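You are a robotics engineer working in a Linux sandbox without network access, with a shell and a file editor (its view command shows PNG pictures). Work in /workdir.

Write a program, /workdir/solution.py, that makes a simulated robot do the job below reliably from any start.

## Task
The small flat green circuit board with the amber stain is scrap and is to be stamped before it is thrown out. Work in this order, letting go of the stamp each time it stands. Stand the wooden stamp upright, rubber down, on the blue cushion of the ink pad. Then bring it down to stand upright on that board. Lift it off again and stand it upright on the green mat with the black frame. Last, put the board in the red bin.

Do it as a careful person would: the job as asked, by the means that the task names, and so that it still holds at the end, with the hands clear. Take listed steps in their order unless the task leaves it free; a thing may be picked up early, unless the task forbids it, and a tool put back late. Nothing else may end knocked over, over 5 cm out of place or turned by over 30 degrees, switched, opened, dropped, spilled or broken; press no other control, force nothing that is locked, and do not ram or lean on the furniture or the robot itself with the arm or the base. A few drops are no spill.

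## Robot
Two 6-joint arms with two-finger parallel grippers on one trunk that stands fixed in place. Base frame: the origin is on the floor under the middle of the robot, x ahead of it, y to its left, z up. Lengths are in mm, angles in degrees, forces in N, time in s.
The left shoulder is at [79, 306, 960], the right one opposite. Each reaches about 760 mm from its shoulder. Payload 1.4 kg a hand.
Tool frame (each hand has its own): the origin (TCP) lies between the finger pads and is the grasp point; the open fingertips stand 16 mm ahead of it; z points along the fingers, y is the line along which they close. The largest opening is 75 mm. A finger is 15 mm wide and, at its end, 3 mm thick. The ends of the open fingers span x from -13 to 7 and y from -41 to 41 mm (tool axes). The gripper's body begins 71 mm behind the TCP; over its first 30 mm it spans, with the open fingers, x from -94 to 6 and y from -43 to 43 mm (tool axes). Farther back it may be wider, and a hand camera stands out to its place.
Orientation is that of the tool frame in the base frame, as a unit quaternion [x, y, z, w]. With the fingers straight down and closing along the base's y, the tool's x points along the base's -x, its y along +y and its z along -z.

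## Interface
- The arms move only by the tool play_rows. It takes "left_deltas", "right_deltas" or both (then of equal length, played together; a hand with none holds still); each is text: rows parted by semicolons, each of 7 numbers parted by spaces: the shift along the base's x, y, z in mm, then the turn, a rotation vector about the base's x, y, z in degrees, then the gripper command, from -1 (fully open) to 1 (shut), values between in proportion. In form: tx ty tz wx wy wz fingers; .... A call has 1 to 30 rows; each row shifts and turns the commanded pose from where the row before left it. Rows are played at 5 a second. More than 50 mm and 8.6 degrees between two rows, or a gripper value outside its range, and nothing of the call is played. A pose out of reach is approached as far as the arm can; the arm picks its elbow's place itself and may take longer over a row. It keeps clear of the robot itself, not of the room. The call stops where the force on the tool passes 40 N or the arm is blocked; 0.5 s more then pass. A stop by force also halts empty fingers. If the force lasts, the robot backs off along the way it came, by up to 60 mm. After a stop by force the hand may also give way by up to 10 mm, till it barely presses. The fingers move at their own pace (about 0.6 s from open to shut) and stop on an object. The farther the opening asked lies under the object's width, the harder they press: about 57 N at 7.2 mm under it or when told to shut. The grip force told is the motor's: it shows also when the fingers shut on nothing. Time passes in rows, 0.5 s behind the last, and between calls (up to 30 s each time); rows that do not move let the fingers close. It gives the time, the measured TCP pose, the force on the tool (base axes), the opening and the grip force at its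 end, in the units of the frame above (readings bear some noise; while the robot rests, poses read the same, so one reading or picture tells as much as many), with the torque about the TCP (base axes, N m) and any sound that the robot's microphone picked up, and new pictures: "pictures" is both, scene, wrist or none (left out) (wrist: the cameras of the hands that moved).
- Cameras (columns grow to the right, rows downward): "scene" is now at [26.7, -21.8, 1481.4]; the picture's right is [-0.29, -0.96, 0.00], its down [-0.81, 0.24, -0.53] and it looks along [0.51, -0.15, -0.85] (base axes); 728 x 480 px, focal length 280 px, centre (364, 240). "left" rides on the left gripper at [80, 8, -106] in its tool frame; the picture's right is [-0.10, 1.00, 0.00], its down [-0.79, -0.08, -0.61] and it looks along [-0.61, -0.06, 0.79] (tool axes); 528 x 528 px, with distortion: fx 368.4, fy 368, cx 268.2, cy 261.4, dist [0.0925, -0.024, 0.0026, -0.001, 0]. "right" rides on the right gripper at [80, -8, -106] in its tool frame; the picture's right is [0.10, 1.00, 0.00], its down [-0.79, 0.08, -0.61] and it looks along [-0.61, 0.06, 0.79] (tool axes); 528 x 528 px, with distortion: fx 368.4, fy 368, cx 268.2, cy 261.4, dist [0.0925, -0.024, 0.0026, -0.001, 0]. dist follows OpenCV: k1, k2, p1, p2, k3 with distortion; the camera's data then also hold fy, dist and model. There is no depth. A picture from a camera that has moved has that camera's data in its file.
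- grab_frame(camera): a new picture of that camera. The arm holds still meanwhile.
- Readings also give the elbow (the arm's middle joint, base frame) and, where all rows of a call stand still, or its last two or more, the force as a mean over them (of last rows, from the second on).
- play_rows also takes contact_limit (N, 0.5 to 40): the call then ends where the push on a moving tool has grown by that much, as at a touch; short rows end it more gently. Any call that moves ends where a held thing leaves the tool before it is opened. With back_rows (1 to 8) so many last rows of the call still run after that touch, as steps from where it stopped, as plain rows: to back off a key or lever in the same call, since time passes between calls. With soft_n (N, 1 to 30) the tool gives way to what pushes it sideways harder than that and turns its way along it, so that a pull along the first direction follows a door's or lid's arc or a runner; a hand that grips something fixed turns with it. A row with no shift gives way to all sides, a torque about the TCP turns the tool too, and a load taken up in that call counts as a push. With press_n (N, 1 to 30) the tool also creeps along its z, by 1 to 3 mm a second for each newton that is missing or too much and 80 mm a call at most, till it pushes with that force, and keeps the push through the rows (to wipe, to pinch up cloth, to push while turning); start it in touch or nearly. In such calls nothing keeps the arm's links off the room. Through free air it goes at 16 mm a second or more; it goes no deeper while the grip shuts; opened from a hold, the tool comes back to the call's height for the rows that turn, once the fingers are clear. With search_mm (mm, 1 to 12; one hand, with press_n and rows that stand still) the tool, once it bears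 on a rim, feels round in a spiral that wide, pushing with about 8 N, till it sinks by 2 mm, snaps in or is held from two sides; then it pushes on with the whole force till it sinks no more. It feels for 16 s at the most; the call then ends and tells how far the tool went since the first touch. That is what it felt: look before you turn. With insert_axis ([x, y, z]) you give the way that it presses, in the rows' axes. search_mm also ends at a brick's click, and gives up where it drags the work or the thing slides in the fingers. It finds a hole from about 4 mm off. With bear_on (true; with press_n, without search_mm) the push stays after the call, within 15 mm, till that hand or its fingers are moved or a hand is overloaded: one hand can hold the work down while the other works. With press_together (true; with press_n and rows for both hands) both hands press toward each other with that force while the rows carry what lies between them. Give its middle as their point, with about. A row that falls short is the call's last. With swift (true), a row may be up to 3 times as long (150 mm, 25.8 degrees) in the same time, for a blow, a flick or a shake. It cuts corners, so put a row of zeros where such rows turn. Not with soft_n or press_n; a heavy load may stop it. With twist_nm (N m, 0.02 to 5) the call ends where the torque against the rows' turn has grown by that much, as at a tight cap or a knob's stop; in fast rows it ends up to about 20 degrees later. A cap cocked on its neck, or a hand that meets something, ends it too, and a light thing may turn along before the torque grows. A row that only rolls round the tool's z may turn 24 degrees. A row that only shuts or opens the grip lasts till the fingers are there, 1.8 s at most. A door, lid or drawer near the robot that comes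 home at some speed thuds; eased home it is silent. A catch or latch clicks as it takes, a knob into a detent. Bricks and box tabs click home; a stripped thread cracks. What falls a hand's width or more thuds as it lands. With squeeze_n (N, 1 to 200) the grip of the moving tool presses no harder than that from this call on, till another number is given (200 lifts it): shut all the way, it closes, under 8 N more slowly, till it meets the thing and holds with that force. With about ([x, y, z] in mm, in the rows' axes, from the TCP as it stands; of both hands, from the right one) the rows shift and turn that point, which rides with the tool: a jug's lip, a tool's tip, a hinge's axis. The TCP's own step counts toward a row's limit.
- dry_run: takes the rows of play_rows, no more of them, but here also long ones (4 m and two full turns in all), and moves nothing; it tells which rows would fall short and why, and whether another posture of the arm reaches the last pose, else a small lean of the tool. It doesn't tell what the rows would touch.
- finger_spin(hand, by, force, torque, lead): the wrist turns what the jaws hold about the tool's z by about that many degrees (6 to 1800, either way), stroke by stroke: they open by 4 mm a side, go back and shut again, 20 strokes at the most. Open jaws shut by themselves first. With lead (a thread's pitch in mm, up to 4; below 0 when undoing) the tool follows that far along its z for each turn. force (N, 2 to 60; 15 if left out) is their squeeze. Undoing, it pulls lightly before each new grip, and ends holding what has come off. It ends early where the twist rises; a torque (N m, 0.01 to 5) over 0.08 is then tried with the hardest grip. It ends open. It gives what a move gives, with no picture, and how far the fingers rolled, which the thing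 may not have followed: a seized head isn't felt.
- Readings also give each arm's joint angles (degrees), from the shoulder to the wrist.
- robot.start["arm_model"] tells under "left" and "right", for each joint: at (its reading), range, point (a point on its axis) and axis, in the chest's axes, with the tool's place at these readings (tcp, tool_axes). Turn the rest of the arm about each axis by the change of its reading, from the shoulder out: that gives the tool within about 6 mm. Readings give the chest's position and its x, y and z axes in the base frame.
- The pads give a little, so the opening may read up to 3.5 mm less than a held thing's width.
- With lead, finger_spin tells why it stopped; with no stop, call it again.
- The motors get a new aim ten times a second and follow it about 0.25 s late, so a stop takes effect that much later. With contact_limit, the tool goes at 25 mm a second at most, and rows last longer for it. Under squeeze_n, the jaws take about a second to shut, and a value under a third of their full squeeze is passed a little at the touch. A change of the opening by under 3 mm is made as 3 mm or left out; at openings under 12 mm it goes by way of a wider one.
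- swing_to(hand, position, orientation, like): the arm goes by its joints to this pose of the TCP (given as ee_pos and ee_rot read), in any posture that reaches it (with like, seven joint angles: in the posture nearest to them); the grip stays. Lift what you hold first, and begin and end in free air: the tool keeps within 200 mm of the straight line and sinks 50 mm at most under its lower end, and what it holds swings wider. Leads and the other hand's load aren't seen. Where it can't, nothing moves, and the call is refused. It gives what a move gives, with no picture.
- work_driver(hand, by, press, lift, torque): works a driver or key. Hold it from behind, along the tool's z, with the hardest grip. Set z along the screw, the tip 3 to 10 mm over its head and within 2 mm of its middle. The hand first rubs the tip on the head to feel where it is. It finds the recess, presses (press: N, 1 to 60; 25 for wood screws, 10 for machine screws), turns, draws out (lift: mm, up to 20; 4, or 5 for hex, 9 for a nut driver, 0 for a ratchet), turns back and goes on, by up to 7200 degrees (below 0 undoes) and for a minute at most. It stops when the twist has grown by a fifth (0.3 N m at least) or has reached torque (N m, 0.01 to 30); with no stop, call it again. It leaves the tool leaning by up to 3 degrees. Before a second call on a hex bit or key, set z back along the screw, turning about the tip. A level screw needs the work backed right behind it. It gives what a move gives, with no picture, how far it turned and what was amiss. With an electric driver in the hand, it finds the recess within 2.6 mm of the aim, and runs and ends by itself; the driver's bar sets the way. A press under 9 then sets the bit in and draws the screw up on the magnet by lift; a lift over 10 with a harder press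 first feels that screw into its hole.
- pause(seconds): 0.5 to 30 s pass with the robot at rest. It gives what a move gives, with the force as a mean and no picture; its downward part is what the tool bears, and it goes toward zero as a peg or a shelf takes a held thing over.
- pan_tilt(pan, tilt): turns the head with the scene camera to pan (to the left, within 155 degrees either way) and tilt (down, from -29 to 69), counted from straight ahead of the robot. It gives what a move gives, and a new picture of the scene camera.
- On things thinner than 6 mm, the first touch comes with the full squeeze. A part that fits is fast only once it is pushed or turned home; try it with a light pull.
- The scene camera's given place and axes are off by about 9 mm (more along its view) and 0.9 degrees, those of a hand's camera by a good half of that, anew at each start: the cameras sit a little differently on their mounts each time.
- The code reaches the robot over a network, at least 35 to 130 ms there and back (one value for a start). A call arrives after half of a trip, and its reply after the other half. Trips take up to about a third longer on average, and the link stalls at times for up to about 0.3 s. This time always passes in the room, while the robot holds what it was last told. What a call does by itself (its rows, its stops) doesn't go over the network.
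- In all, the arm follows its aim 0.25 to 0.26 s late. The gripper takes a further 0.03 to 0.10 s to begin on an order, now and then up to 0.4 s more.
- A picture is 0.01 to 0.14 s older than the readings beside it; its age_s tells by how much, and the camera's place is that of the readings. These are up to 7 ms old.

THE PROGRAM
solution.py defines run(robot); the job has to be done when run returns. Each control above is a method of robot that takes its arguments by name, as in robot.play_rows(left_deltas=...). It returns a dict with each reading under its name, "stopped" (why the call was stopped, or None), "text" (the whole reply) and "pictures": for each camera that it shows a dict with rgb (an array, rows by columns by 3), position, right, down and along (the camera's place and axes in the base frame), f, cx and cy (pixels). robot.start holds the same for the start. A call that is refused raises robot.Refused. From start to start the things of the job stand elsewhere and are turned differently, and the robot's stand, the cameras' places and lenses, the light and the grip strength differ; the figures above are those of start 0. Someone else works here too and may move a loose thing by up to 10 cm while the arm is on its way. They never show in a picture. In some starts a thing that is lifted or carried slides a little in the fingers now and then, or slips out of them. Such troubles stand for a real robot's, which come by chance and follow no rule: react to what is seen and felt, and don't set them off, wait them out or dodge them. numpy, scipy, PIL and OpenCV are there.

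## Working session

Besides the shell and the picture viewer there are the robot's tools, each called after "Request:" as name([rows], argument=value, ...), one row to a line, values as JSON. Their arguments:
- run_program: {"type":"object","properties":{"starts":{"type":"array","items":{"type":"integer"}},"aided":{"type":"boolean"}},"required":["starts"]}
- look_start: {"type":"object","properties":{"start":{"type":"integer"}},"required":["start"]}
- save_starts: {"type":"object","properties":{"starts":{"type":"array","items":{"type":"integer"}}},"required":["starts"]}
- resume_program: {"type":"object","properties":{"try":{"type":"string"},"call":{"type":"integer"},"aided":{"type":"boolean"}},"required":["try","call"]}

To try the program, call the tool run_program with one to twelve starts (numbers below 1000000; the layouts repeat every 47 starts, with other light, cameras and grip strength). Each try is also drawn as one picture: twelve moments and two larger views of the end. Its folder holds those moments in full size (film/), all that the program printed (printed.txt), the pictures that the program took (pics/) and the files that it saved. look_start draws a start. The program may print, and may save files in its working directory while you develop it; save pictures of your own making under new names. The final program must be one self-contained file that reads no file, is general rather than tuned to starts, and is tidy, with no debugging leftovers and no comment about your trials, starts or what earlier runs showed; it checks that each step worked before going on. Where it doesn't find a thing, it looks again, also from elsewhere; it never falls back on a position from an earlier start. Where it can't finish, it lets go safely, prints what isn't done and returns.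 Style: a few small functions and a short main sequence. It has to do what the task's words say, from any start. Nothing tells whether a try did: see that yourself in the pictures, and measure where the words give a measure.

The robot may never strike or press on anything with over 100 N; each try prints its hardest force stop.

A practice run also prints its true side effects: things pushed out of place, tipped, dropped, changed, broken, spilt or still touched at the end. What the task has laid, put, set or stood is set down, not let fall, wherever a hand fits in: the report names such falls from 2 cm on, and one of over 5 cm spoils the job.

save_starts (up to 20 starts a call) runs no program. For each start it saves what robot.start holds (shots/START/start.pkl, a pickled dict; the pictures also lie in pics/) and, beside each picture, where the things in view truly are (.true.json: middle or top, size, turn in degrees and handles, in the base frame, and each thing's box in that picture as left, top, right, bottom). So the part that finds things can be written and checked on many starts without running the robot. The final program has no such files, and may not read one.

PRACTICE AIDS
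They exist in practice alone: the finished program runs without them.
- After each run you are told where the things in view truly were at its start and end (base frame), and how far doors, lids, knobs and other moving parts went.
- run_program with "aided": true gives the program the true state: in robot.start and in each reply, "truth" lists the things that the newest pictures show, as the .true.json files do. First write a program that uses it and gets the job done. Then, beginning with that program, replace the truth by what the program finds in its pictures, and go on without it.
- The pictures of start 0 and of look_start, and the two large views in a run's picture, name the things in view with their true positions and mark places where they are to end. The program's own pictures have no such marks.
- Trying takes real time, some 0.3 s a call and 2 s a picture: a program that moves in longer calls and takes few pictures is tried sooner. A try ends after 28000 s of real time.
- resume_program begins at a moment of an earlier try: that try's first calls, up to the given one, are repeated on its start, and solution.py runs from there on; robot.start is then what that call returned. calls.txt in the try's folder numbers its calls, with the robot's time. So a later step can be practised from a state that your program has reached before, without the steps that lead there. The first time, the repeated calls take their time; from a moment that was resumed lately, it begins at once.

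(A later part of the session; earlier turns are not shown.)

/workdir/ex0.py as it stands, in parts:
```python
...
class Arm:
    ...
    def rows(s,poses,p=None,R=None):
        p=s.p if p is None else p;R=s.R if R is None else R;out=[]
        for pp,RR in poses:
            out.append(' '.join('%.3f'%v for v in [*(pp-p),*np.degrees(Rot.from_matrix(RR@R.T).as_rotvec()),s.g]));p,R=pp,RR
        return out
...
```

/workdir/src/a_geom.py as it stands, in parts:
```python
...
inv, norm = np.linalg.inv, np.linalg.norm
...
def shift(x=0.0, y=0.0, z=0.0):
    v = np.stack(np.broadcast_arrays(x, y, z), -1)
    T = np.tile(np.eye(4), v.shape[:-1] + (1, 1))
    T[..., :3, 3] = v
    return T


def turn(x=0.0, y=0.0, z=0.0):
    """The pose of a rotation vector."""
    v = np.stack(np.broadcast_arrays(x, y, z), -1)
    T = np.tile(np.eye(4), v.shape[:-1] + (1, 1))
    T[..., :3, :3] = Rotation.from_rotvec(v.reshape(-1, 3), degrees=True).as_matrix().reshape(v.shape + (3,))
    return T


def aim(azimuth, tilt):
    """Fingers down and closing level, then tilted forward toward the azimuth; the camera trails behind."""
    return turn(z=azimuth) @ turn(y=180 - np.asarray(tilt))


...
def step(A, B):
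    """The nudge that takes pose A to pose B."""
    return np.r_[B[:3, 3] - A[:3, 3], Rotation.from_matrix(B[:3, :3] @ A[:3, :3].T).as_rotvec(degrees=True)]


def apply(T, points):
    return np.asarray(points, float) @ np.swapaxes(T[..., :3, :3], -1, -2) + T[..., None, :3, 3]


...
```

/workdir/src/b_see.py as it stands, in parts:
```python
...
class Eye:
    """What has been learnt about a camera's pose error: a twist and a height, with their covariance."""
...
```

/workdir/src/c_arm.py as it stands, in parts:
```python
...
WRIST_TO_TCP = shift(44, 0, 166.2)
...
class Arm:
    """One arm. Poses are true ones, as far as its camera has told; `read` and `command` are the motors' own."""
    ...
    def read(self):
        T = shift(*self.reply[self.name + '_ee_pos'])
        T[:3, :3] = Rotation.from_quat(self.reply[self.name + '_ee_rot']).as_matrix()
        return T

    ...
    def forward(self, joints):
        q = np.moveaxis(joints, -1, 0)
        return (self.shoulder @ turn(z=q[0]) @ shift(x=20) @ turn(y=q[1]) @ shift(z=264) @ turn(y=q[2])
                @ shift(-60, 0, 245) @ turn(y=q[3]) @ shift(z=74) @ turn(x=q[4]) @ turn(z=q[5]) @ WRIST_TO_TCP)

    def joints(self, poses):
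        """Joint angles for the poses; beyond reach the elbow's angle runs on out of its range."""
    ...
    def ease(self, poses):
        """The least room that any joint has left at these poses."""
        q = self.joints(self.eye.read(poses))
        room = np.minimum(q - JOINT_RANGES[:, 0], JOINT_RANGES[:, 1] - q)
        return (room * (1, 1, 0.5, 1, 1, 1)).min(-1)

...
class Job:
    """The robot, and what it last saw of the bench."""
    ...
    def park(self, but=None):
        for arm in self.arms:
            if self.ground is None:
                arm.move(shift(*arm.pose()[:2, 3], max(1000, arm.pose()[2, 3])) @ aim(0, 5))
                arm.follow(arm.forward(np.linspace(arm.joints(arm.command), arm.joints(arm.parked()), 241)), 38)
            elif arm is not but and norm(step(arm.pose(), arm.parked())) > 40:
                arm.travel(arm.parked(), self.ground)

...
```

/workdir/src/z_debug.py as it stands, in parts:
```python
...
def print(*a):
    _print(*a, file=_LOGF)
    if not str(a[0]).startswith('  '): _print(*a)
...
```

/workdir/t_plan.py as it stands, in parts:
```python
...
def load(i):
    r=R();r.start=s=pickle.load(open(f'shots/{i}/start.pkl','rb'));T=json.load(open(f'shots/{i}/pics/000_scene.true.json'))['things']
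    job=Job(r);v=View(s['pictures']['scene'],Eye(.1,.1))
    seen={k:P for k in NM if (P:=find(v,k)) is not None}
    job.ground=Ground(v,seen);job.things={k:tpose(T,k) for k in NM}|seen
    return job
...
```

```bash
cd /workdir && cat src/e_board.py src/f_run.py src/z_debug.py; cat ed.py build.sh t_sum.py
```

```text
# ---------------------------------------------------------------- the board

BOARD = box(range(-80, 81, 20), range(-50, 51, 25), (2.4,))
INSET = 16  # the grip lies this far inside both edges of a corner
FAR = 120  # from farther behind the bench's edge, the board is first slid only part of the way
PITCH = 20  # the hand points down by this much to pick the board up
TIPS = shift(-3, 0, -16)  # from a spot between the fingertips to the TCP
# The board is larger than the bin's floor. It goes in aslant, low corner first, into a corner at the bin's front (-1)
# or back (1): distance from the end wall and from the side wall, pitch and roll; on entering, and when seated.
SLANTS = {-1: ((24, 22, 20, 25), (-1, -2, 16, 18.5)), 1: ((32, 22, 14.5, 31), (7, -2, 11.5, 24))}


def board_grips():
    """Ways to pinch a corner, as the corner's signs, the heading of the fingers and the hand's roll."""
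    return [((sx, sy), np.degrees(np.arctan2(-sy * np.sin(a), -sx * np.cos(a))), roll)
            for sx, sy, a, roll in product((-1, 1), (-1, 1), np.radians(range(-10, 101, 10)), (-90, 90))]


def grip_spot(grip):
    """The pinched spot in the board's frame, its x along the fingers."""
    (sx, sy), heading, _ = grip
    return shift(sx * (80 - INSET), sy * (50 - INSET), 3.2) @ turn(z=heading)


def scoop_poses(grip):
    """Tool poses in the board's frame: in front of the corner, with a finger under it, and with it raised and pinched."""
    spot, hand = grip_spot(grip), aim(0, 90 - PITCH) @ turn(z=grip[2])
    length = apply(inv(spot), BOARD)[:, 0].max()
    return spot @ shift([-45, 11, 11], 0, [18, 16, length * np.sin(np.radians(PITCH)) + 8]) @ hand


def held_board(grip):
    """The pinched board's pose in the tool frame."""
    return inv(grip_spot(grip) @ aim(0, 90) @ turn(z=grip[2]))


def bin_poses(corner, end):
    """Poses of a board held by this corner, in the bin's frame: over the bin, entered, and seated."""
    flip = -end * corner[0]
    side = -flip * corner[1]
    poses = [shift(end * (75.5 - dx), side * (47 - dy), 3) @ turn(y=end * pitch) @ turn(x=-side * roll)
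             @ turn(z=90 - 90 * flip) @ shift(80 * corner[0], 50 * corner[1], -2.4)
             for dx, dy, pitch, roll in SLANTS[end]]
    return np.array([shift(z=60) @ poses[0], *poses])


def bin_risk(job, arm, frame, corner, held):
    """The risk of putting the board in, toward either end of the bin."""
    tools = frame @ np.array([bin_poses(corner, end) for end in SLANTS]) @ inv(held)
    return risk(arm.ease(tools).min(1), 5) + risk(job.ground.clearance(tools, GRIPPER).min(1) + 25, 8)


def scoop_risk(job, arm, boards, grip):
    """The risk of picking the board up with this grip, for each of the board's poses."""
    tools = boards[:, None] @ scoop_poses(grip)
    points = apply(tools[:, 1], HAND)
    gap = job.ground.edge - np.where(points[..., 2] < BENCH + 5, points[..., 0], 0).max(-1)
    room = job.ground.clearance(tools, GRIPPER).min(1)
    return risk(arm.ease(tools).min(1), 5) + risk(gap - 3, 4) + risk(room, 8)


def plan_board(job, arm, board):
    """The grip for picking the board up where it lies, or else (None, where to slide it first)."""
    edge = job.ground.edge
    x, dy, dyaw = grid(range(26, 48, 4), range(-150, 151, 30), range(-60, 61, 10))
    goals = shift(edge + x, board[1, 3] + dy, BENCH) @ turn(z=yaw_of(board) + dyaw)
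    sweep = np.array([nudged(board, np.outer(step(board, goal), (0.3, 0.6, 1))) for goal in goals])
    slide = (risk(x - 20.0, 4) + abs(dy) / 600 + abs(dyaw) / 200 + risk(0.5 * distance(goals, board) + 3 - abs(dyaw), 4)
             + (job.ground.clearance(sweep, BOARD).min(1) < -9) * 0.7)
    boards, grips = np.array([board, *goals]), board_grips()
    costs = np.array([scoop_risk(job, arm, boards, grip)
                      + bin_risk(job, arm, job.things['bin'], grip[0], held_board(grip)).min()
                      for grip in grips])
    best = (costs[:, 1:].min(0) + slide).argmin()
    print('  board plan: here', costs[:, 0].min().round(2), 'there', costs[:, 1 + best].min().round(2), slide[best].round(2),
          'inside', round(board[0, 3] - edge), 'goal', x[best], dy[best], dyaw[best])
    if costs[:, 0].min() < min(costs[:, 1 + best].min() + 0.4, 1.2):
        return grips[costs[:, 0].argmin()], None
    if costs[:, 1 + best].min() > 2:
        raise Trouble('no grip takes the board to the bin')
    return None, goals[best]


def plan_slide(job, board, goal):
    """The arm, and its hand's pose in the board's frame, for sliding the board with both fingertips."""
    x, y, azimuth, tilt = grid((-25, 0, 25), (-15, 0, 15), range(-90, 91, 10), range(10, 36, 5))
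    hands = shift(x, y, 4) @ aim(azimuth - yaw_of(board), tilt) @ TIPS
    tools = nudged(board, np.outer(step(board, goal), np.linspace(0, 1, 5)))[:, None] @ hands
    on_board = ((80, 50) - abs(apply(hands, FINGERS[:4])[..., :2])).min((1, 2))
    on_bench = apply(tools, FINGERS[:4])[..., 0].min((0, 2)) - job.ground.edge
    cost = (risk(on_board, 4) + risk(on_bench - 5, 6) + risk(job.ground.clearance(tools, GRIPPER).min(0), 8)
            + tilt / 150 + np.hypot(x, y) / 80)
    costs = np.array([cost + risk(arm.ease(np.array([*tools, shift(z=45) @ tools[0]])).min(0), 5)
                      + 0.2 * (arm.name == 'left') for arm in job.arms])
    side, best = np.unravel_index(costs.argmin(), costs.shape)
    print('  slide plan', side, costs.min().round(2), x[best], y[best], azimuth[best], tilt[best])
    return job.arms[side], hands[best]


def slide_board(job, board, goal):
    """Presses both fingertips on the board and draws it to the goal. Gives the board's pose after that."""
    arm, hand = plan_slide(job, board, goal)
    job.park(but=arm)
    arm.travel(shift(z=45) @ board @ hand, job.ground)
    arm.settle(shift(z=30) @ board @ hand)
    seen = find(arm.look(), 'board', board)
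    if not agree(seen, board, 35):
        raise Trouble('the board is not where it was')
    if distance(seen, board) > 12:
        arm.settle(shift(z=25) @ seen @ hand)
    arm.touch_down(seen @ hand, 9)
    start = arm.pose()
    goal = shift(max(0, (seen - board)[0, 3]), (seen - board)[1, 3]) @ goal @ inv(seen) @ start
    for _ in range(6):
        miss = step(arm.pose(), goal) * (1, 1, 0, 0, 0, 1)
        if norm(miss[:2]) > 6 or abs(miss[0]) > 3:
            arm.follow(arm.line(nudged(arm.command, miss)), 14)
    print('  slid', step(start, arm.pose()), 'asked', step(start, goal))
    arm.relax()
    moved = arm.pose() @ inv(start) @ board
    arm.move(shift(z=45) @ arm.pose())
    return shift(*moved[:2, 3], BENCH) @ turn(z=yaw_of(moved))


def measure_edge(job, arm):
    """Finds the board with the hand's camera and, once it lies near, the bench's edge in the same view."""
    for board, view in islice(job.sightings(arm, 'board'), 3):
        edges = front_edge(view, job.ground.edge + np.arange(-55, 75, 0.7), board[1, 3] + np.arange(-170, 170, 2))
        print('  edge', len(edges), np.median(edges) if len(edges) else None)
        if len(edges) >= 8:
            job.ground.edge = np.median(edges)
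        if len(edges) >= 8 or board[0, 3] > job.ground.edge + FAR:
            return


def bring_to_edge(job, arm):
    """Slides the board till a corner juts out over the bench's edge. Gives the grip for that corner."""
    for _ in range(6):
        measure_edge(job, arm)
        board = job.things['board']
        grip, goal = plan_board(job, arm, board)
        if grip is not None:
            return grip
        caution = 30 * (board[0, 3] > job.ground.edge + FAR)
        job.things['board'] = slide_board(job, board, shift(x=caution) @ goal)
    raise Trouble('the board does not come to the edge')


def scoop_board(job, arm, grip):
    """Brings a finger under the jutting corner, raises the corner to the slant of the hand and pinches it."""
    before, tools = job.things['board'], scoop_poses(grip)
    _, front, under, raised = job.approach(arm, 'board', lambda _: np.array([shift(z=45) @ tools[0], *tools]))
    if not agree(job.things['board'], before, 50, 15):
        raise Trouble('the board is not where it was')
    job.ground.edge += job.things['board'][0, 3] - before[0, 3]
    arm.settle(front)
    way = [arm.command]
    arm.settle(under, 12)
    way.append(arm.command)
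    rise = arm.line(nudged(arm.eye.read(raised), arm.bias))[20::20]
    arm.play(rise, np.linspace(OPEN, 0, len(rise)))
    arm.grip(0)
    held = held_board(grip)
    arm.load, arm.way_back = apply(held, BOARD), [arm.command, *way[::-1]]
    arm.move(shift(40, 0, 40) @ raised, 15)
    return board_in_hand(job, arm, held)


def board_in_hand(job, arm, held):
    """The board's pose in the tool frame, turned between the pads as the head's camera shows it."""
    seen = track(job.head_view(), 'board', arm.pose() @ held, (25, 25, 5, 3, 3, 20))
    if seen is None:
        raise Trouble('the board is not seen in the hand')
    print('  in hand', step(held, inv(arm.pose()) @ seen))
    return turn(y=step(held, inv(arm.pose()) @ seen)[4]) @ held


def seat_board(job, arm, corner, held):
    """Brings the board over the bin by sight, lowers it by feel, slides it home, lets go and backs out."""
    def tools(frame):
        return bin_poses(corner, list(SLANTS)[bin_risk(job, arm, frame, corner, held).argmin()]) @ inv(held)

    over, entered, seated = job.approach(arm, 'bin', tools)
    arm.settle(shift(z=-20) @ over)
    height = arm.touch_down(entered, 5)
    arm.move(shift(z=height + 7) @ seated, 8)
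    print('  heights', height, arm.touch_down(shift(z=height - 8) @ seated, 5) + height - 8)
    arm.relax()
    arm.grip(16)
    arm.move(arm.pose() @ shift(z=-60), 10)


def board_in_bin(job):
    """Whether the head's camera shows the board's green within the bin's outline, and no board on the bench."""
    job.survey('bin')
    view = job.head_view()
    green, inside = view.coloured('board'), view.draw(SHAPES['bin'], job.things['bin'])
    print('  green', (green & inside).sum(), inside.sum(), (green & view.draw(SHAPES['bin'], job.things['bin'], 15)).sum())
    return (green & inside).sum() > 0.15 * inside.sum()


def bin_board(job):
    """Gets the board off the bench by way of the bench's edge, and puts it in the bin."""
    arm = job.arms[1]
    if board_in_bin(job):
        return
    job.survey('board', 'bin')
    if not arm.calibrated:
        job.calibrate(arm)
    next(job.sightings(arm, 'bin'))
    grip = bring_to_edge(job, arm)
    held = scoop_board(job, arm, grip)
    seat_board(job, arm, grip[0], held)
    if not board_in_bin(job):
        raise Trouble('the board is not in the bin')


# ---------------------------------------------------------------- the job

def attempt(job, action, *args):
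    """Tries a step a few times, with empty hands and a new look each time. Tells whether it was done."""
    for _ in range(5):
        try:
            action(job, *args)
            return True
        except (Trouble, job.robot.Refused) as trouble:
            print(f'Setback: {trouble}.')
            job.let_go()
    return False


def run(robot):
    job = Job(robot)
    steps = [(f'stand the stamp on the {name}', stand_stamp, name) for name in ('cushion', 'board', 'mat')]
    steps.append(('put the board in the bin', bin_board))
    attempt(job, Job.align)
    while steps and attempt(job, *steps[0][1:]):
        steps.pop(0)
    attempt(job, Job.park)
    print('Not done: ' + '; '.join(step[0] for step in steps) + '.' if steps else 'Done.')


# ======================================================================== DEBUG TAIL
import sys, pickle, traceback, time, os
np.set_printoptions(precision=1, suppress=True, linewidth=220)
NM = {'mat': 'cleaning jig', 'board': 'freshly soldered board', 'cushion': 'ink pad', 'bin': 'red reject bin', 'stamp': 'rubber stamp'}
DBG = {'truth': {}, 'n': 0, 'views': [], 'log': []}
_vi = View.__init__
def _vinit(s, picture, *a):
    _vi(s, picture, *a); s.pic = picture
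View.__init__ = _vinit
_LOGF = open('log.txt', 'w', buffering=1)
_print = print
def print(*a):
    _print(*a, file=_LOGF)
    if not str(a[0]).startswith('  '): _print(*a)
def _tr(name):
    t = DBG['truth'].get(NM[name] + ('_top' if name == 'cushion' else ''))
    return t
class _Spy:
    def __init__(s, r):
        s.r, s.start, s.Refused = r, r.start, r.Refused
    def __getattr__(s, k):
        def call(**kw):
            r = getattr(s.r, k)(**kw); DBG['n'] += 1; DBG['t'] = r.get('t', DBG.get('t'))
            for t in r.get('truth') or []: DBG['truth'][t['name'] + ('_top' if 'top' in t else '')] = t
            ex = [x for x in r['text'].split('\n') if not x.startswith(('left_', 'right_', 'chest', 'head', 't:', 'truth', 'left joints', 'right joints', 'stopped in'))]
            if k != 'grab_frame' and (ex or r['stopped']): print('  #', DBG['n'], k, r['stopped'], ' | '.join(ex)[:260])
            if k == 'play_rows':
                n = next(iter(kw))[:-7]; T = shift(*r[n + '_ee_pos']); T[:3, :3] = Rotation.from_quat(r[n + '_ee_rot']).as_matrix()
                print('   >', DBG['n'], sys._getframe(2).f_code.co_name, sys._getframe(3).f_code.co_name, sys._getframe(4).f_code.co_name, T[:3, 3], 'lag', step(sys._getframe(1).f_locals['self'].command, T), 'F', np.array(r[n + '_force']), 'w', r[n + '_grip_width'])
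                f = sys._getframe(1); names = []
                while f: names.append(f.f_code.co_name); f = f.f_back
                if ('seat_board' in names and 'approach' not in names or 'scoop_board' in names) and _tr('board'): print('   *', [(_tr(k)['centre'], _tr(k)['yaw'], _tr(k)['tilt'], _tr(k)['foot_top_z']) for k in ('board', 'bin') if _tr(k)])
            return r
        return call
def _wrap(fn, kind):
    def f(view, name, *a, **k):
        view.last = None; e0 = (view.eye.error.copy(), view.eye.cov.copy())
        T = fn(view, name, *a, **k); t = _tr(name)
        DBG['views'].append((DBG['n'], kind, name, view.rgb.clip(0, 1.27).__mul__(200).astype(np.uint8), view.hidden.copy(), view.coloured(name), None if T is None else view.draw(SHAPES[name], T)))
        DBG['log'].append(dict(n=DBG['n'], kind=kind, name=name, args=a, pic=view.pic, carrier=view.carrier, mount=view.mount, close=view.close, hidden=view.hidden.copy(), eye=e0, T=T, truth={k: _tr(k) for k in NM}))
        if view.close or T is None or kind == 'track' or name == 'stamp':
            s = '' if T is None else f"{T[:3, 3]} yaw {yaw_of(T):.0f} lean {lean_of(T):.1f}"
            if T is not None and t:
                c = apply(T, [[3.5 * (name == 'bin'), 0, 39 * (name == 'stamp')]])[0]
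                s += f" err {c[:2] - t.get('top', t.get('centre'))[:2]} {wrap(yaw_of(T) - t['yaw'], 360 if name == 'bin' else 180):.0f} true z {t.get('foot_top_z', [0])[0]} tilt {t.get('tilt')}"
            print(f"  {DBG['n']} {kind} {name} {'hand' if view.close else 'head'} ov {view.last or 0:.2f} {s}", view.eye.error if view.close and name != 'stamp' else '')
        return T
    return f
find, track = _wrap(find, 'find'), _wrap(track, 'track')
def _pose(k):
    t = _tr(k); return shift(*t.get('top', t.get('centre'))[:2], BENCH) @ turn(z=t['yaw'])
_cs = check_stamp
def check_stamp(job, name):
    try: _cs(job, name)
    finally:
        if _tr(name) and _tr('stamp'): print('  TRUE', name, 'spare', spare(name, inv(_pose(name)) @ _pose('stamp')).round(), 'tilt', _tr('stamp')['tilt'])
_cm = camera_mount
def camera_mount(views):
    views[0].last = None; m = _cm(views); print('  mount', views[0].last); return m
_run = run
def run(robot):
    try: _run(_Spy(robot))
    except Trouble as e: print('TROUBLE', e)
    except Exception: print(traceback.format_exc()[-500:])
    os.makedirs('dbg', exist_ok=True)
    for k, (n, kind, name, rgb, hid, col, model) in enumerate(DBG['views']):
        im = rgb[..., ::-1].copy()
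        for m, c in ((hid, (0, 255, 255)), (col, (255, 0, 255)), (model, (255, 0, 0))):
            if m is not None: cv2.drawContours(im, cv2.findContours(m.astype(np.uint8), cv2.RETR_LIST, 1)[0], -1, c, 1)
        cv2.imwrite(f'dbg/{n:03d}_{name}{k}{"_scene" * (im.shape[0] != 528)}.jpg', im)
    pickle.dump(DBG['log'], open('views.pkl', 'wb'))
    print('end t', DBG['t'], 'calls', DBG['n'], 'cpu', round(time.process_time()))
def sub(f, a, b):
    s=open(f).read(); assert s.count(a)==1, (f,a,s.count(a)); open(f,'w').write(s.replace(a,b))
def between(f, a, b, new):
    s=open(f).read(); i=s.index(a); j=s.index(b,i); open(f,'w').write(s[:i]+new+s[j:])
A,B,C,D,Eb,F,Z=[f'/workdir/src/{n}.py' for n in ('a_geom','b_see','c_arm','d_stamp','e_board','f_run','z_debug')]
#!/bin/bash
cd /workdir
cat src/a_geom.py src/b_see.py src/c_arm.py src/d_stamp.py src/e_board.py src/f_run.py > solution.py
[ "$1" = final ] || cat src/z_debug.py >> solution.py
python -c "import ast;ast.parse(open('solution.py').read())"
import sys,os,re
for d in sorted(os.listdir('runs')):
    if not any(d.startswith(p) for p in sys.argv[1:]): continue
    L=open(f'runs/{d}/log.txt').read().split('\n');o=[]
    for i,l in enumerate(L):
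        w=l.split()
        if l.startswith('  goal'): o.append('t%+.0f'%float(w[-1]))
        if l.startswith('  stands'): o.append(w[1][0]+'%.0f'%float(w[-1]))
        if l.startswith('  TRUE'): o[-1]+='/%.0f'%float(w[3])+('' if w[-1]=='0' else '!tilt'+w[-1])
        if l.startswith('  slid '): o.append('S')
        if l.startswith('  heights'): o.append('h%.0f,%.0f'%(float(w[1]),float(w[2])))
        if l.startswith('  green') and int(w[1]): o.append('g%.2f'%(int(w[1])/int(w[2])))
        if l.startswith('Setback'): o.append('<%s @%s>'%(l[9:40],next(x.split()[0 if x[2]!=' ' else 1] for x in L[i::-1] if re.match(r' +>? ?\d+ ',x))))
        if l.startswith('  #'): o.append('#'+l[4:90])
        if l.startswith(('Not done','Trace')): o.append(l[:40])
    print(d,' '.join(o))
```

```bash
cd /workdir && python t_sum.py 020 | cut -c1-420; grep -n "  #" runs/020_start31/log.txt | head -5; grep -n "  #" runs/020_start32/log.txt | head -3; grep -n "  #" runs/020_start25/log.txt | head; ls runs/020_start31 runs/020_start31/film
```

```text
020_start14 t-0 c10/12 t+0 b31/30 t-11 m14/14 S h-7,-6 #172 play_rows None left hand out of reach, approached as far as the arm can: row 12 (r <the left arm stopped: out of re @172> #180 play_rows None left hand out of reach, approached as far as the arm can: row 12 (r <the left arm stopped: out of re @180> g0.71
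020_start22 t-1 c15/15 t+1 b28/29 t-1 m35/34 S S h-2,2 g0.53
020_start24 t-1 c15/16 t-1 b32/33 <the stamp is not where it was. @83> <the stamp is not where it was. @91> <the stamp is not where it was. @99> <the stamp is not where it was. @107> <the stamp is not where it was. @115> Not done: stand the stamp on the mat; pu
020_start25 t+0 c14/16 t+1 b33/33 t+9 m17/19 <the board is not where it was. @126> S S #171 play_rows None right hand out of reach, approached as far as the arm can: row 3 (r <the right arm stopped: out of r @171> #185 play_rows None right hand out of reach, approached as far as the arm can: row 3 (r <the right arm stopped: out of r @185> #199 play_rows None right hand out of reach, approached as far as the arm can: 
020_start26 t+1 c14/14 t-1 b33/34 t-14 m14/15 <the board is not where it was. @128> S h5,6 g0.46
020_start27 t+2 c14/15 t+2 b30/31 t-11 m19/20 S S h-4,-4 g0.37
020_start28 t+2 c5/10 t-0 b31/30 t-8 m31/33 S S h-4,-3 g0.43
020_start29 t+1 c1/6 <the stamp does not stand uprigh @43> t+0 c2/8 t+2 b30/30 t-2 m32/33 S S h-7,-5 g0.37
020_start31 t+0 c11/10 t+0 b32/32 t+4 m17/20 S S #152 play_rows None right hand out of reach, approached as far as the arm can: row 1 (r <the right arm stopped: out of r @152> #155 play_rows None right hand out of reach, approached as far as the arm can: row 2 (r <the right arm stopped: out of r @155> #158 play_rows None right hand out of reach, approached as far as the arm can: row 2 (r <the right arm stopped: out o
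020_start32 t-1 c13/14 t-1 b32/34 <the stamp does not stand uprigh @76> t-0 b32/31 <the stamp does not stand uprigh @114> t+1 b33/33 t-5 m14/13 S h-5,-3 #233 play_rows None right hand out of reach, approached as far as the arm can: row 10 ( <the right arm stopped: out of r @233> #236 play_rows None right hand out of reach, approached as far as the arm can: row 3 (r <the right arm stopped: out of r @236> #238 play_row
191:  # 152 play_rows None right hand out of reach, approached as far as the arm can: row 1 (row 1: the arm would meet the robot's body; short by 7.0 mm and 4.0 degrees)
197:  # 155 play_rows None right hand out of reach, approached as far as the arm can: row 2 (row 2: the arm would meet the robot's body; short by 4.0 mm and 1.0 degrees)
202:  # 158 play_rows None right hand out of reach, approached as far as the arm can: row 2 (row 2: the arm would meet the robot's body; short by 4.0 mm and 1.0 degrees)
207:  # 161 play_rows None right hand out of reach, approached as far as the arm can: row 2 (row 2: the arm would meet the robot's body; short by 4.0 mm and 1.0 degrees)
212:  # 164 play_rows None right hand out of reach, approached as far as the arm can: row 2 (row 2: the arm would meet the robot's body; short by 4.0 mm and 1.0 degrees)
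311:  # 233 play_rows None right hand out of reach, approached as far as the arm can: row 10 (row 10: the arm would meet the robot's body; short by 4.0 mm and 1.0 degrees)
316:  # 236 play_rows None right hand out of reach, approached as far as the arm can: row 3 (row 3: the arm would meet the robot's body; short by 8.0 mm and 3.0 degrees)
320:  # 238 play_rows None right hand out of reach, approached as far as the arm can: row 2 (row 2: the arm would meet the robot's body; short by 5.0 mm and 2.0 degrees)
216:  # 171 play_rows None right hand out of reach, approached as far as the arm can: row 3 (row 3: the arm would meet the other arm; short by 5.0 mm and 0.0 degrees)
238:  # 185 play_rows None right hand out of reach, approached as far as the arm can: row 3 (row 3: the arm would meet the other arm; short by 5.0 mm and 0.0 degrees)
260:  # 199 play_rows None right hand out of reach, approached as far as the arm can: row 3 (row 3: the arm would meet the other arm; short by 4.0 mm and 0.0 degrees)
282:  # 213 play_rows None right hand out of reach, approached as far as the arm can: row 3 (row 3: the arm would meet the other arm; short by 6.0 mm and 1.0 degrees)
runs/020_start31:
calls.txt
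dbg
film
film.png
log.txt
pics
printed.txt
solution.py
views.pkl

runs/020_start31/film:
00_0s.png
01_22s.png
02_39s.png
03_64s.png
04_86s.png
05_103s.png
06_129s.png
07_155s.png
08_192s.png
09_213s.png
10_265s.png
11_313s.png
```

```bash
cd /workdir && python - <<'E'
import pickle,glob
f=sorted(glob.glob('shots/*/start.pkl'))[0]
s=pickle.load(open(f,'rb'))
print(s.keys())
import json
print(json.dumps(s['arm_model'],default=str)[:3000])
E
```

```text
dict_keys(['stopped', 'text', 't', 'left_ee_pos', 'left_ee_rot', 'left_force', 'left_wrist_torque', 'left_grip_width', 'left_finger_force', 'left_joint angles', 'left_elbow', 'right_ee_pos', 'right_ee_rot', 'right_force', 'right_wrist_torque', 'right_grip_width', 'right_finger_force', 'right_joint angles', 'right_elbow', 'chest position', 'chest axes', 'head pan, tilt', 'pictures', 'arm_model'])
{"left": {"at": [-16.47, 25.98, 0.0, 94.29, 59.45, 90.23, -17.08], "range": [[-148.0, 173.0], [-88.0, 118.0], [0.0, 0.0], [2.0, 175.0], [-88.0, 88.0], [2.0, 178.0], [-118.0, 118.0]], "point": [[60.0, 300.0, -40.9], [79.2, 305.6, 0.0], [79.2, 305.6, 0.0], [190.1, 338.4, 237.3], [422.0, 407.0, 165.6], [460.2, 418.4, 91.8], [422.5, 407.3, 56.3]], "axis": [[0.0, 0.0, -1.0], [-0.2836, 0.9589, 0.0], [0.0, 0.0, 0.0], [-0.2836, 0.9589, 0.0], [-0.2836, 0.9589, 0.0], [0.9589, 0.2836, 0.0049], [-0.0036, -0.0052, 1.0]], "slides": [false, false, false, false, false, false, false], "tcp": [378.9, 408.5, -74.8], "tool_axes": [[-0.9999, 0.0106, -0.0035], [0.0106, 0.9999, 0.0052], [0.0036, 0.0052, -1.0]]}, "right": {"at": [-15.9, 7.45, 0.0, 119.0, 53.47, 90.28, -15.99], "range": [[-148.0, 173.0], [-88.0, 118.0], [0.0, 0.0], [2.0, 175.0], [-88.0, 88.0], [2.0, 178.0], [-118.0, 118.0]], "point": [[60.0, -300.0, -40.9], [79.2, -305.5, 0.0], [79.2, -305.5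, 0.0], [112.1, -314.8, 261.8], [336.0, -378.6, 164.5], [374.1, -389.5, 90.5], [336.1, -378.8, 55.2]], "axis": [[0.0, 0.0, 1.0], [0.274, 0.9617, 0.0], [0.0, 0.0, 0.0], [0.274, 0.9617, 0.0], [0.274, 0.9617, 0.0], [-0.9617, 0.274, -0.0015], [0.0001, -0.0051, -1.0]], "slides": [false, false, false, false, false, false, false], "tcp": [292.1, -379.6, -75.8], "tool_axes": [[-1.0, -0.0016, -0.0001], [-0.0016, 1.0, -0.0051], [0.0001, -0.0051, -1.0]]}}
```

```bash
cd /workdir && sed -n 178,200p runs/020_start31/log.txt | cut -c1-220; echo; sed -n 305,318p runs/020_start32/log.txt | cut -c1-220; echo; sed -n 205,218p runs/020_start25/log.txt | cut -c1-220; tail -5 runs/020_start31/calls.txt | cut -c1-300
```

```text
   > 143 follow slide_board bring_to_edge [ 384.7 -261.6  910.7] lag [15.8  9.8 16.   1.2 -4.8  0.4] F [2.  3.8 8.4] w 74.6
   > 144 follow slide_board bring_to_edge [ 374.5 -273.   910.9] lag [21.6  6.9 16.2  0.7 -6.   0.6] F [3.6 2.5 7.8] w 74.9
   > 145 follow slide_board bring_to_edge [ 370.6 -274.2  910.9] lag [23.4  2.8 16.2  0.3 -6.5  0.6] F [3.4 0.9 7.3] w 74.9
  slid [-41.4 -63.4   2.3  -1.1  -5.6  20.1] asked [-43.3 -59.3   0.   -0.    0.   20.1]
   > 146 follow relax slide_board [ 371.4 -272.4  912.2] lag [ 0.8  1.8  1.3  0.2 -0.6  0.1] F [1.6 0.2 2.1] w 74.9
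   > 147 follow move slide_board [ 367.1 -270.7  951.6] lag [-4.3  1.7 -5.6  0.   0.7  0.3] F [-0.3 -1.5 -1.7] w 74.9
   > 148 follow travel sightings [ 327.4 -275.1 1020. ] lag [-3.1  1.1 -6.2  0.   0.5 -0.2] F [-0.2  0.2 -1.4] w 74.9
  149 find board hand ov 0.99 [ 372.7 -276.2  885. ] yaw 22 lean 0.0 err [ 3.7 -4.2] -5 true z 885.0 tilt 0 [ 1.1  2.5 -0.1 -1.5]
  edge 89 328.50000000000045
  board plan: here 0.41 there 0.14 0.16 inside 44 goal 38.0 60.0 10.0
   > 150 follow travel approach [ 263.6 -238.   952.8] lag [-1.8  2.3  0.1  1.   0.2 -0.4] F [ 0.7 -0.1  1.9] w 74.9
   * [([369.0, -272.0, 887.0], 27.0, 0, [885.0, 890.0]), ([479.0, -503.0, 907.0], -122.0, 0, [885.0, 929.0])]
  151 find board hand ov 0.99 [ 362.  -269.8  885. ] yaw 25 lean 0.0 err [-7.   2.2] -2 true z 885.0 tilt 0 [-0.   3.9 -7.8  4.1]
  # 152 play_rows None right hand out of reach, approached as far as the arm can: row 1 (row 1: the arm would meet the robot's body; short by 7.0 mm and 4.0 degrees)
   > 152 follow travel approach [ 263.1 -238.   952.5] lag [10.6  3.   5.5 -4.6  5.5 -2.6] F [-0.6 -1.2  2.2] w 74.9
   * [([369.0, -272.0, 887.0], 27.0, 0, [885.0, 890.0]), ([479.0, -503.0, 907.0], -122.0, 0, [885.0, 929.0])]
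Setback: the right arm stopped: out of reach.
   > 153 grip let_go let_go [ 189.6  530.3 1068.9] lag [-0.4  0.3 -0.2  0.2 -0.1 -0.1] F [ 0.2 -0.2  0.6] w 74.9
   > 154 grip let_go let_go [ 262.8 -238.   952.4] lag [-0.3  0.  -0.1  0.   0.   0. ] F [ 0.  -0.5  2.1] w 74.9
  # 155 play_rows None right hand out of reach, approached as far as the arm can: row 2 (row 2: the arm would meet the robot's body; short by 4.0 mm and 1.0 degrees)
   > 155 follow travel park [ 262.7 -238.   952.4] lag [  72.7  292.  -123.5  -72.9   40.5   81.1] F [-0.3 -0.6  1.5] w 74.9
Setback: the right arm stopped: out of reach.
   > 156 grip let_go let_go [ 189.6  530.3 1068.9] lag [-0.4  0.3 -0.2  0.2 -0.1 -0.1] F [0.3 0.5 0.4] w 74.9

   > 230 follow relax seat_board [ 348.1 -228.6  947. ] lag [ 0.4 -0.8  0.5 -0.6 -0.1  0.1] F [-0.8  0.   2.3] w 3.4
   * [([416.0, -250.0, 925.0], -171.0, 20, [891.0, 958.0]), ([417.0, -256.0, 907.0], -174.0, 0, [885.0, 929.0])]
   > 231 grip seat_board bin_board [ 348.1 -228.5  946.9] lag [ 0.4 -0.7  0.4 -0.4 -0.2  0.1] F [0.4 0.4 0.2] w 16.0
   * [([416.0, -250.0, 925.0], -171.0, 18, [894.0, 955.0]), ([417.0, -256.0, 907.0], -174.0, 0, [885.0, 929.0])]
   > 232 follow move seat_board [ 296.  -210.2  964.9] lag [ 0.  -2.5 -3.3  0.1  0.2  0.4] F [ 1.1 -2.4 -0.4] w 16.0
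   * [([416.0, -250.0, 925.0], -171.0, 18, [894.0, 955.0]), ([417.0, -256.0, 907.0], -174.0, 0, [885.0, 929.0])]
  # 233 play_rows None right hand out of reach, approached as far as the arm can: row 10 (row 10: the arm would meet the robot's body; short by 4.0 mm and 1.0 degrees)
   > 233 follow travel park [ 265.9 -299.9  997.5] lag [ 75.9 230.1 -78.5 -53.9  13.3  62.6] F [ 0.2 -2.1 -2. ] w 16.0
Setback: the right arm stopped: out of reach.
   > 234 grip let_go let_go [ 190.6  527.3 1084.5] lag [ 0.6 -2.7 -1.2  0.1 -0.   0.1] F [-0.5 -1.   0.5] w 74.8
   > 235 grip let_go let_go [ 265.  -300.6  997.6] lag [-0.9 -0.7  0.1  0.   0.2 -0.2] F [-0.5 -0.1 -2.4] w 75.1
  # 236 play_rows None right hand out of reach, approached as far as the arm can: row 3 (row 3: the arm would meet the robot's body; short by 8.0 mm and 3.0 degrees)
   > 236 follow travel park [ 264.6 -305.7  999. ] lag [ 74.6 224.3 -77.  -52.7  13.2  61. ] F [-0.8  1.5 -2.2] w 75.1
Setback: the right arm stopped: out of reach.

   > 164 follow slide_board bring_to_edge [344.9  84.8 913.5] lag [11.7  1.5  7.4  0.4 -2.2 -0.2] F [4.5 2.9 2.7] w 75.0
  slid [-40.9   0.9  -0.2   0.1  -1.5  -0.1] asked [-42.2   0.    0.   -0.   -0.    0.1]
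   > 165 follow relax slide_board [345.7  84.  914. ] lag [ 0.8 -0.8  0.5 -0.1 -0.1 -0. ] F [-1.3 -1.2 -0.6] w 75.0
   > 166 follow move slide_board [345.3  83.4 955.6] lag [-0.4 -0.6 -3.4 -0.3  0.1  0.1] F [-1.3 -1.6 -2. ] w 75.0
   > 167 follow travel sightings [ 308.6   34.9 1016.6] lag [ 0.4  0.4 -6.  -1.   0.1 -0.1] F [-2.2 -0.3 -2.9] w 75.0
  168 find board hand ov 0.99 [353.8  82.9 885. ] yaw 125 lean 0.0 err [-4.2 16.9] 1 true z 885.0 tilt 0 [ 2.2  3.3 -1.1 -6.8]
  edge 30 314.55000000000075
  board plan: here 0.14 there 0.08 0.09 inside 39 goal 34.0 -30.0 0.0
   > 169 follow travel approach [224.6  58.8 959.4] lag [ 0.4 -0.4  1.5  0.5  0.4 -0.3] F [ 0.2 -0.7  1.4] w 75.0
   * [([358.0, 66.0, 887.0], -56.0, 0, [885.0, 890.0]), ([494.0, -217.0, 907.0], -52.0, 0, [885.0, 929.0])]
  170 find board hand ov 0.98 [346.1  75.  885. ] yaw 122 lean 0.0 err [-11.9   9. ] -2 true z 885.0 tilt 0 [ 3.   2.3 -2.5  3.2]
  # 171 play_rows None right hand out of reach, approached as far as the arm can: row 3 (row 3: the arm would meet the other arm; short by 5.0 mm and 0.0 degrees)
   > 171 follow travel approach [237.1 112.7 953.3] lag [-1.6 -4.7  5.4 -0.  -0.4  1. ] F [  3.  -12.9  -0.2] w 75.0
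   * [([358.0, 66.0, 887.0], -56.0, 0, [885.0, 890.0]), ([494.0, -217.0, 907.0], -52.0, 0, [885.0, 929.0])]
177 306.1 s play_rows
178 308.1 s play_rows
179 309.2 s play_rows
180 311.1 s play_rows
181 313.1 s play_rows
```

View /workdir/runs/020_start31/film/11_313s.png

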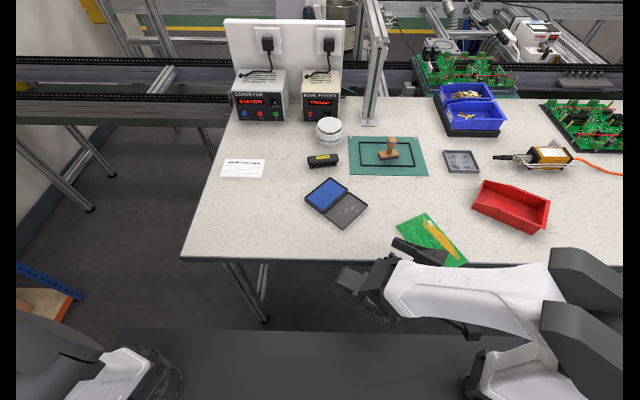

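```bash
cd /workdir && cp solution.py /tmp/sol_keep.py && cat src/a_geom.py src/b_see.py src/c_arm.py > solution.py && cat >> solution.py <<'E'
import pickle
def run(robot):
    job = Job(robot); job.park()
    arm = job.arms[1]; rng = np.random.default_rng(0); out = []
    q0 = arm.joints(arm.command)
    while len(out) < 700:
        roll = rng.choice([0, 0, 90, -90, rng.uniform(-110, 110)])
        T = shift(rng.uniform(200, 420), rng.uniform(-520, 250), rng.uniform(890, 1030)) @ aim(rng.uniform(-100, 100), rng.uniform(0, 75) if roll == 0 else rng.uniform(45, 80)) @ turn(z=roll)
        if arm.ease(T) < 0: continue
        w = (T @ inv(WRIST_TO_TCP))[:3, 3]
        if w[0] > 230 and w[1] < 50: continue
        q1 = arm.joints(T); qm = q1.copy(); qm[1] -= 0
        # by way of a pose far ahead, with the same wrist angles
        qa = q1.copy(); qa[1] = 25; qa[2] = 75; qa[0] = np.clip(qa[0], -20, 20)
        route = np.vstack([np.linspace(q0, qa, 7)[1:], np.linspace(qa, q1, 25)[1:]])
        P = arm.forward(route); prev = arm.command; rows = []
        for p in P:
            rows.append(' '.join(f'{v:.3f}' for v in (*step(prev, p), -1))); prev = p
        try: r = robot.dry_run(right_deltas=';'.join(rows))
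        except robot.Refused as e: r = {'text': 'REFUSED ' + str(e)}
        out.append((route, r['text']))
        if len(out) < 4: print(r.keys(), r['text'][:600])
    pickle.dump((out, job.arms[0].reply['left_joint angles']), open('probe.pkl', 'wb'))
E
```

```text
(no output)
```

Request:
run_program(starts=[31], aided=true)

```text
start 31: the program ran to its end; ended at 51 s after 704 calls; force stops 0; side effects: none; picture: runs/021_start31/film.png
truly, at the start (base frame, mm): rubber stamp middle [410.0, 223.0, 924.0], turned -160.0 degrees; ink pad top [513.0, -9.0, 899.0], turned 138.0 degrees; freshly soldered board middle [464.0, -200.0, 887.0], turned 2.0 degrees; cleaning jig middle [690.0, -200.0, 889.0], turned -90.0 degrees; red reject bin middle [479.0, -503.0, 907.0], turned -122.0 degrees; route card middle [620.0, 250.0, 886.0], turned -90.0 degrees; grey screw dish middle [660.0, -430.0, 892.0], turned -90.0 degrees; hexagon socket middle [655.0, -531.0, 916.0], turned to 0.0 degrees (shut 0.0, open 360.0); driver spindle middle [655.0, -555.0, 916.0], slid to -0.0 (shut 0.0, open 8.0); ink pad middle [489.0, -36.0, 893.0], turned 138.0 degrees
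truly, at the end (base frame, mm): rubber stamp middle [410.0, 223.0, 924.0], turned -160.0 degrees; ink pad top [513.0, -9.0, 899.0], turned 138.0 degrees; freshly soldered board middle [464.0, -200.0, 887.0], turned 2.0 degrees; cleaning jig middle [690.0, -200.0, 889.0], turned -90.0 degrees; red reject bin top [480.0, -502.0, 888.0], turned -122.0 degrees; red reject bin middle [479.0, -503.0, 907.0], turned -122.0 degrees
truly, parts that move: hexagon socket turns from 0 (shut) to 360 (open) degrees: 0 at the start, 0 to 0 on the way, 0 at the end; driver spindle slides from 0 (shut) to 8 (open) mm: -0 at the start, -0 to -0 on the way, -0 at the end
dict_keys(['stopped', 'text', 'every row is in reach', 'truth', 'pictures']) every row is in reach
dict_keys(['stopped', 'text', 'every row is in reach', 'truth', 'pictures']) every row is in reach
dict_keys(['stopped', 'text', 'every row is in reach', 'truth', 'pictures']) every row is in reach
```

```bash
cd /workdir && python - <<'E'
import pickle,re,collections
out,_=pickle.load(open('runs/021_start31/probe.pkl','rb'))
c=collections.Counter(re.sub(r'[\d.]+','#',t)[:200] for r,t in out)
for k,v in c.most_common(12): print(v,k)
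for r,t in out:
    if 'body' in t: print(t[:900]); break
E
```

```text
662 every row is in reach
8 right hand would fall short: row # (row #: the arm would meet the robot's body; short by # mm and # degrees; no clear posture reaches the last pose from here; it does with the tool turned by [-#, #, -
6 right hand would fall short: row #, # (row #: the arm would meet the robot's body; short by # mm and # degrees; no clear posture reaches the last pose from here; it does with the tool turned by [-#, #
5 right hand would fall short: row #, #, #, # (row #: the arm would meet the robot's body; short by # mm and # degrees; no clear posture reaches the last pose from here; it does with the tool turned by 
4 right hand would fall short: row #, #, # (row #: the arm would meet the robot's body; short by # mm and # degrees; no clear posture reaches the last pose from here; it does with the tool turned by [-#
3 right hand would fall short: row # (row #: the arm would meet the robot's body; short by # mm and # degrees; no clear posture reaches the last pose from here; it does with the tool turned by [-#, -#, 
3 right hand would fall short: row # (row #: the arm would meet the robot's body; short by # mm and # degrees; no clear posture reaches the last pose from here; it does with the tool turned by [-#, #, #
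2 right hand would fall short: row #, #, #, #, # (row #: the arm would meet the robot's body; short by # mm and # degrees; no clear posture reaches the last pose from here; it does with the tool turned 
1 right hand would fall short: row # (row #: the arm would meet the other arm; short by # mm and # degrees; no clear posture reaches the last pose from here; it does with the tool turned by [#, #, #] de
1 right hand would fall short: row # (row #: the arm would meet the other arm; short by # mm and # degrees; no clear posture reaches the last pose from here; it does with the tool turned by [-#, #, #] d
1 right hand would fall short: row #, # (row #: the arm would meet the robot's body; short by # mm and # degrees; no clear posture reaches the last pose from here; it does with the tool turned by [#, #,
1 right hand would fall short: row #, #, #, #, #, # (row #: the arm would meet the robot's body; short by # mm and # degrees; no clear posture reaches the last pose from here; it does with the tool turn
right hand would fall short: row 29, 30 (row 29: the arm would meet the robot's body; short by 10.0 mm and 2.0 degrees; no clear posture reaches the last pose from here; it does with the tool turned by [-2.0, 13.0, -8.0] degrees about the base axes)
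```

```bash
cd /workdir && cat > t_body.py <<'E'
import pickle,re,sys,numpy as np
src=''.join(open(f'src/{n}.py').read() for n in ('a_geom','b_see','c_arm'))
exec(src)
np.set_printoptions(precision=0,suppress=True,linewidth=200)
out,_=pickle.load(open('runs/021_start31/probe.pkl','rb'))
arm=Arm.__new__(Arm); arm.shoulder=shift(60,-300,960); arm.side=-1; arm.eye=Eye(1,1)
good=[];bad=[];oth=[]
for r,t in out:
    m=re.search(r'short: row (\d+)',t)
    if not m: good+=list(r[20:]); continue
    k=int(m.group(1))-1; good+=list(r[max(6,k-3):k])
    (bad if 'body' in t else oth).append((r[k],float(re.search(r'short by ([\d.]+)',t).group(1)),t))
good=np.array(good)
if __name__=='__main__':
  for q,s,t in bad+oth:
    T=arm.forward(q); w=(T@inv(WRIST_TO_TCP))[:3,3]
    print(q,'tcp',T[:3,3],'wrist',w,'cam',apply(T,[[80,0,-106]])[0],'back',apply(T,[[-94,0,-106]])[0],s,'' if 'body' in t else t[30:90])
E
python t_body.py
```

```text
[ 66. -13. 142.  52.  45.   3.] tcp [ 225. -218.  919.] wrist [ 137. -128. 1036.] cam [ 122. -258.  991.] back [ 198. -102.  995.] 10.0 
[  5. -61. 142.  51. -10.  -8.] tcp [ 226. -263.  996.] wrist [ 135. -293. 1138.] cam [ 101. -304. 1005.] back [ 210. -269. 1136.] 13.0 
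[ 49. -50. 150.  32.  19.  16.] tcp [ 233. -165.  955.] wrist [ 142. -206. 1095.] cam [ 112. -220.  961.] back [ 213. -174. 1095.] 10.0 
[-47. -45. 165.   9. -66.  34.] tcp [ 278. -297.  973.] wrist [ 151. -398. 1030.] cam [ 148. -272.  974.] back [ 227. -416. 1030.] 6.0 
[ 96. -43. 158.  42.  77.  48.] tcp [ 202. -168.  961.] wrist [  48. -184. 1036.] cam [  90. -215.  908.] back [ 112. -156. 1070.] 7.0 
[-13. -59. 161.  22.  24.  15.] tcp [ 254. -401.  936.] wrist [ 164. -324. 1060.] cam [ 154. -315.  923.] back [ 223. -374. 1072.] 17.0 
[-17. -59. 145.  39.  29.  19.] tcp [ 226. -424. 1006.] wrist [ 152. -329. 1128.] cam [ 145. -321.  991.] back [ 200. -390. 1141.] 6.0 
[-42.   6. 135.  65. -49. -26.] tcp [ 228. -297.  910.] wrist [ 220. -442. 1002.] cam [ 125. -344.  980.] back [ 282. -417.  962.] 11.0 
[-80. -29. 152.  45. -53.  14.] tcp [ 218. -396.  939.] wrist [  85. -443. 1037.] cam [ 130. -318. 1000.] back [ 135. -492. 1002.] 9.0 
[-53.   0. 150.  33. -65.  -6.] tcp [ 264. -323.  895.] wrist [ 175. -451.  967.] cam [ 138. -322.  936.] back [ 250. -455.  943.] 11.0 
[-26.  -8. 136.  63. -65. -33.] tcp [ 250. -237.  959.] wrist [ 239. -387. 1042.] cam [ 142. -311.  979.] back [ 304. -345. 1032.] 5.0 
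[-76.   9. 134.  74. -64. -40.] tcp [ 222. -390.  943.] wrist [ 111. -506. 1003.] cam [  97. -371.  981.] back [ 184. -521.  981.] 10.0 
[ 25. -59. 143.  48. -13. -11.] tcp [ 210. -197.  989.] wrist [ 138. -263. 1130.] cam [ 112. -287.  997.] back [ 196. -210. 1129.] 12.0 
[-28.  -4. 141.  56. -70. -21.] tcp [ 253. -234.  951.] wrist [ 231. -393. 1012.] cam [ 139. -297.  976.] back [ 300. -358.  998.] 13.0 
[-36. -62. 144.  43. -23. -12.] tcp [ 243. -366. 1012.] wrist [ 126. -349. 1137.] cam [ 113. -341. 1000.] back [ 202. -364. 1148.] 5.0 
[-11. -71. 153.  29.  36.  12.] tcp [ 228. -424. 1025.] wrist [ 131. -314. 1114.] cam [ 145. -331.  978.] back [ 179. -367. 1145.] 11.0 
[ 56. -46. 161.  44.  59.  52.] tcp [ 231. -270.  909.] wrist [ 118. -213. 1025.] cam [ 103. -239.  891.] back [ 193. -231. 1039.] 18.0 
[ 61. -38. 152.  61.  66.  -2.] tcp [ 228. -309.  978.] wrist [ 113. -202. 1048.] cam [ 104. -336. 1017.] back [ 186. -183. 1026.] 14.0 
[ 76. -52. 171.   7.  46.  28.] tcp [ 210. -134.  906.] wrist [  88. -188. 1013.] cam [  92. -186.  876.] back [ 157. -158. 1035.] 20.0 
[ 76.  -0. 164. -41.  35. -70.] tcp [256. -47. 891.] wrist [ 110. -100.  965.] cam [ 227. -168.  938.] back [124. -28. 938.] 4.0 
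[ 64. -53. 145.  60.  58.  56.] tcp [ 224. -241.  990.] wrist [ 100. -219. 1107.] cam [  95. -221.  970.] back [ 176. -230. 1123.] 9.0 
[ 79.  30. 142. -64.  41. 101.] tcp [225. 144. 897.] wrist [121.  12. 934.] cam [ 94. 146. 921.] back [198.   7. 921.] 8.0 
[ -9. -36. 142.  48.   9.  18.] tcp [ 242. -343.  930.] wrist [ 208. -324. 1098.] cam [ 137. -283.  986.] back [ 271. -360. 1068.] 4.0 
[ 67.   3. 141.  53.  59.  28.] tcp [ 234. -228.  901.] wrist [ 141. -112.  989.] cam [ 109. -239.  945.] back [ 215. -102.  964.] 10.0 
[-48.   4. 134.  71. -60. -30.] tcp [ 246. -308.  946.] wrist [ 202. -457. 1018.] cam [ 128. -343.  996.] back [ 273. -439.  990.] 9.0 
[-39. -33. 148.  58. -61.   8.] tcp [ 228. -246.  976.] wrist [ 162. -382. 1057.] cam [ 106. -259. 1028.] back [ 234. -378. 1028.] 4.0 
[ -6. -39. 139.  52.   6.  10.] tcp [ 238. -327.  950.] wrist [ 199. -314. 1117.] cam [ 122. -290. 1005.] back [ 268. -336. 1088.] 4.0 
[ 18. -52. 149.  36.  11.  10.] tcp [ 265. -256.  959.] wrist [ 171. -263. 1103.] cam [ 133. -266.  971.] back [ 249. -257. 1100.] 18.0 
[ 81.  -5. 152. -17.  74.  42.] tcp [254. -55. 931.] wrist [  99.  -64. 1003.] cam [136. -57. 871.] back [ 167.  -63. 1042.] 14.0 
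[ 30. -47. 161.  19.  24.   4.] tcp [ 275. -253.  909.] wrist [ 172. -236. 1045.] cam [ 144. -271.  915.] back [ 249. -225. 1045.] 8.0 
[ 55. -22. 134.  83.  62.  23.] tcp [ 225. -307. 1019.] wrist [ 148. -176. 1100.] cam [  99. -298. 1057.] back [ 223. -178. 1079.] 11.0 
[ 25. -36. 144.  38.   1.   2.] tcp [ 254. -211.  931.] wrist [ 202. -233. 1093.] cam [ 139. -261.  974.] back [ 271. -204. 1072.] 5.0 
[ 50.   8. 131.  88.  63.  56.] tcp [ 233. -298.  970.] wrist [ 194. -140. 1025.] cam [ 113. -248.  996.] back [ 266. -166. 1011.] 9.0 
[ 91.   5. 170. -56.  53. -66.] tcp [213. -60. 899.] wrist [  57. -112.  948.] cam [ 174. -183.  930.] back [ 77. -39. 930.] 12.0 
[-51. -19. 137.  73. -62. -14.] tcp [ 236. -293.  995.] wrist [ 163. -428. 1074.] cam [ 112. -303. 1043.] back [ 236. -425. 1047.] 13.0 
[ 86.  53.  64.  18.  65. -48.] tcp [262. 224. 963.] wrist [  97.  227. 1013.] cam [184. 121. 995.] back [140. 290. 995.] 18.0 ow 30 (row 30: the arm would meet the other arm; short by 18
[ 86.  55.  72.   8.  66. -26.] tcp [257. 215. 897.] wrist [ 97. 218. 960.] cam [167. 117. 900.] back [147. 278. 960.] 22.0 ow 30 (row 30: the arm would meet the other arm; short by 22
[ 86.  45.  63.  52.  69. -21.] tcp [ 252.  149. 1004.] wrist [  94.  183. 1060.] cam [ 158.   63. 1039.] back [ 147.  236. 1040.] 13.0 ow 29, 30 (row 29: the arm would meet the other arm; short b
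```

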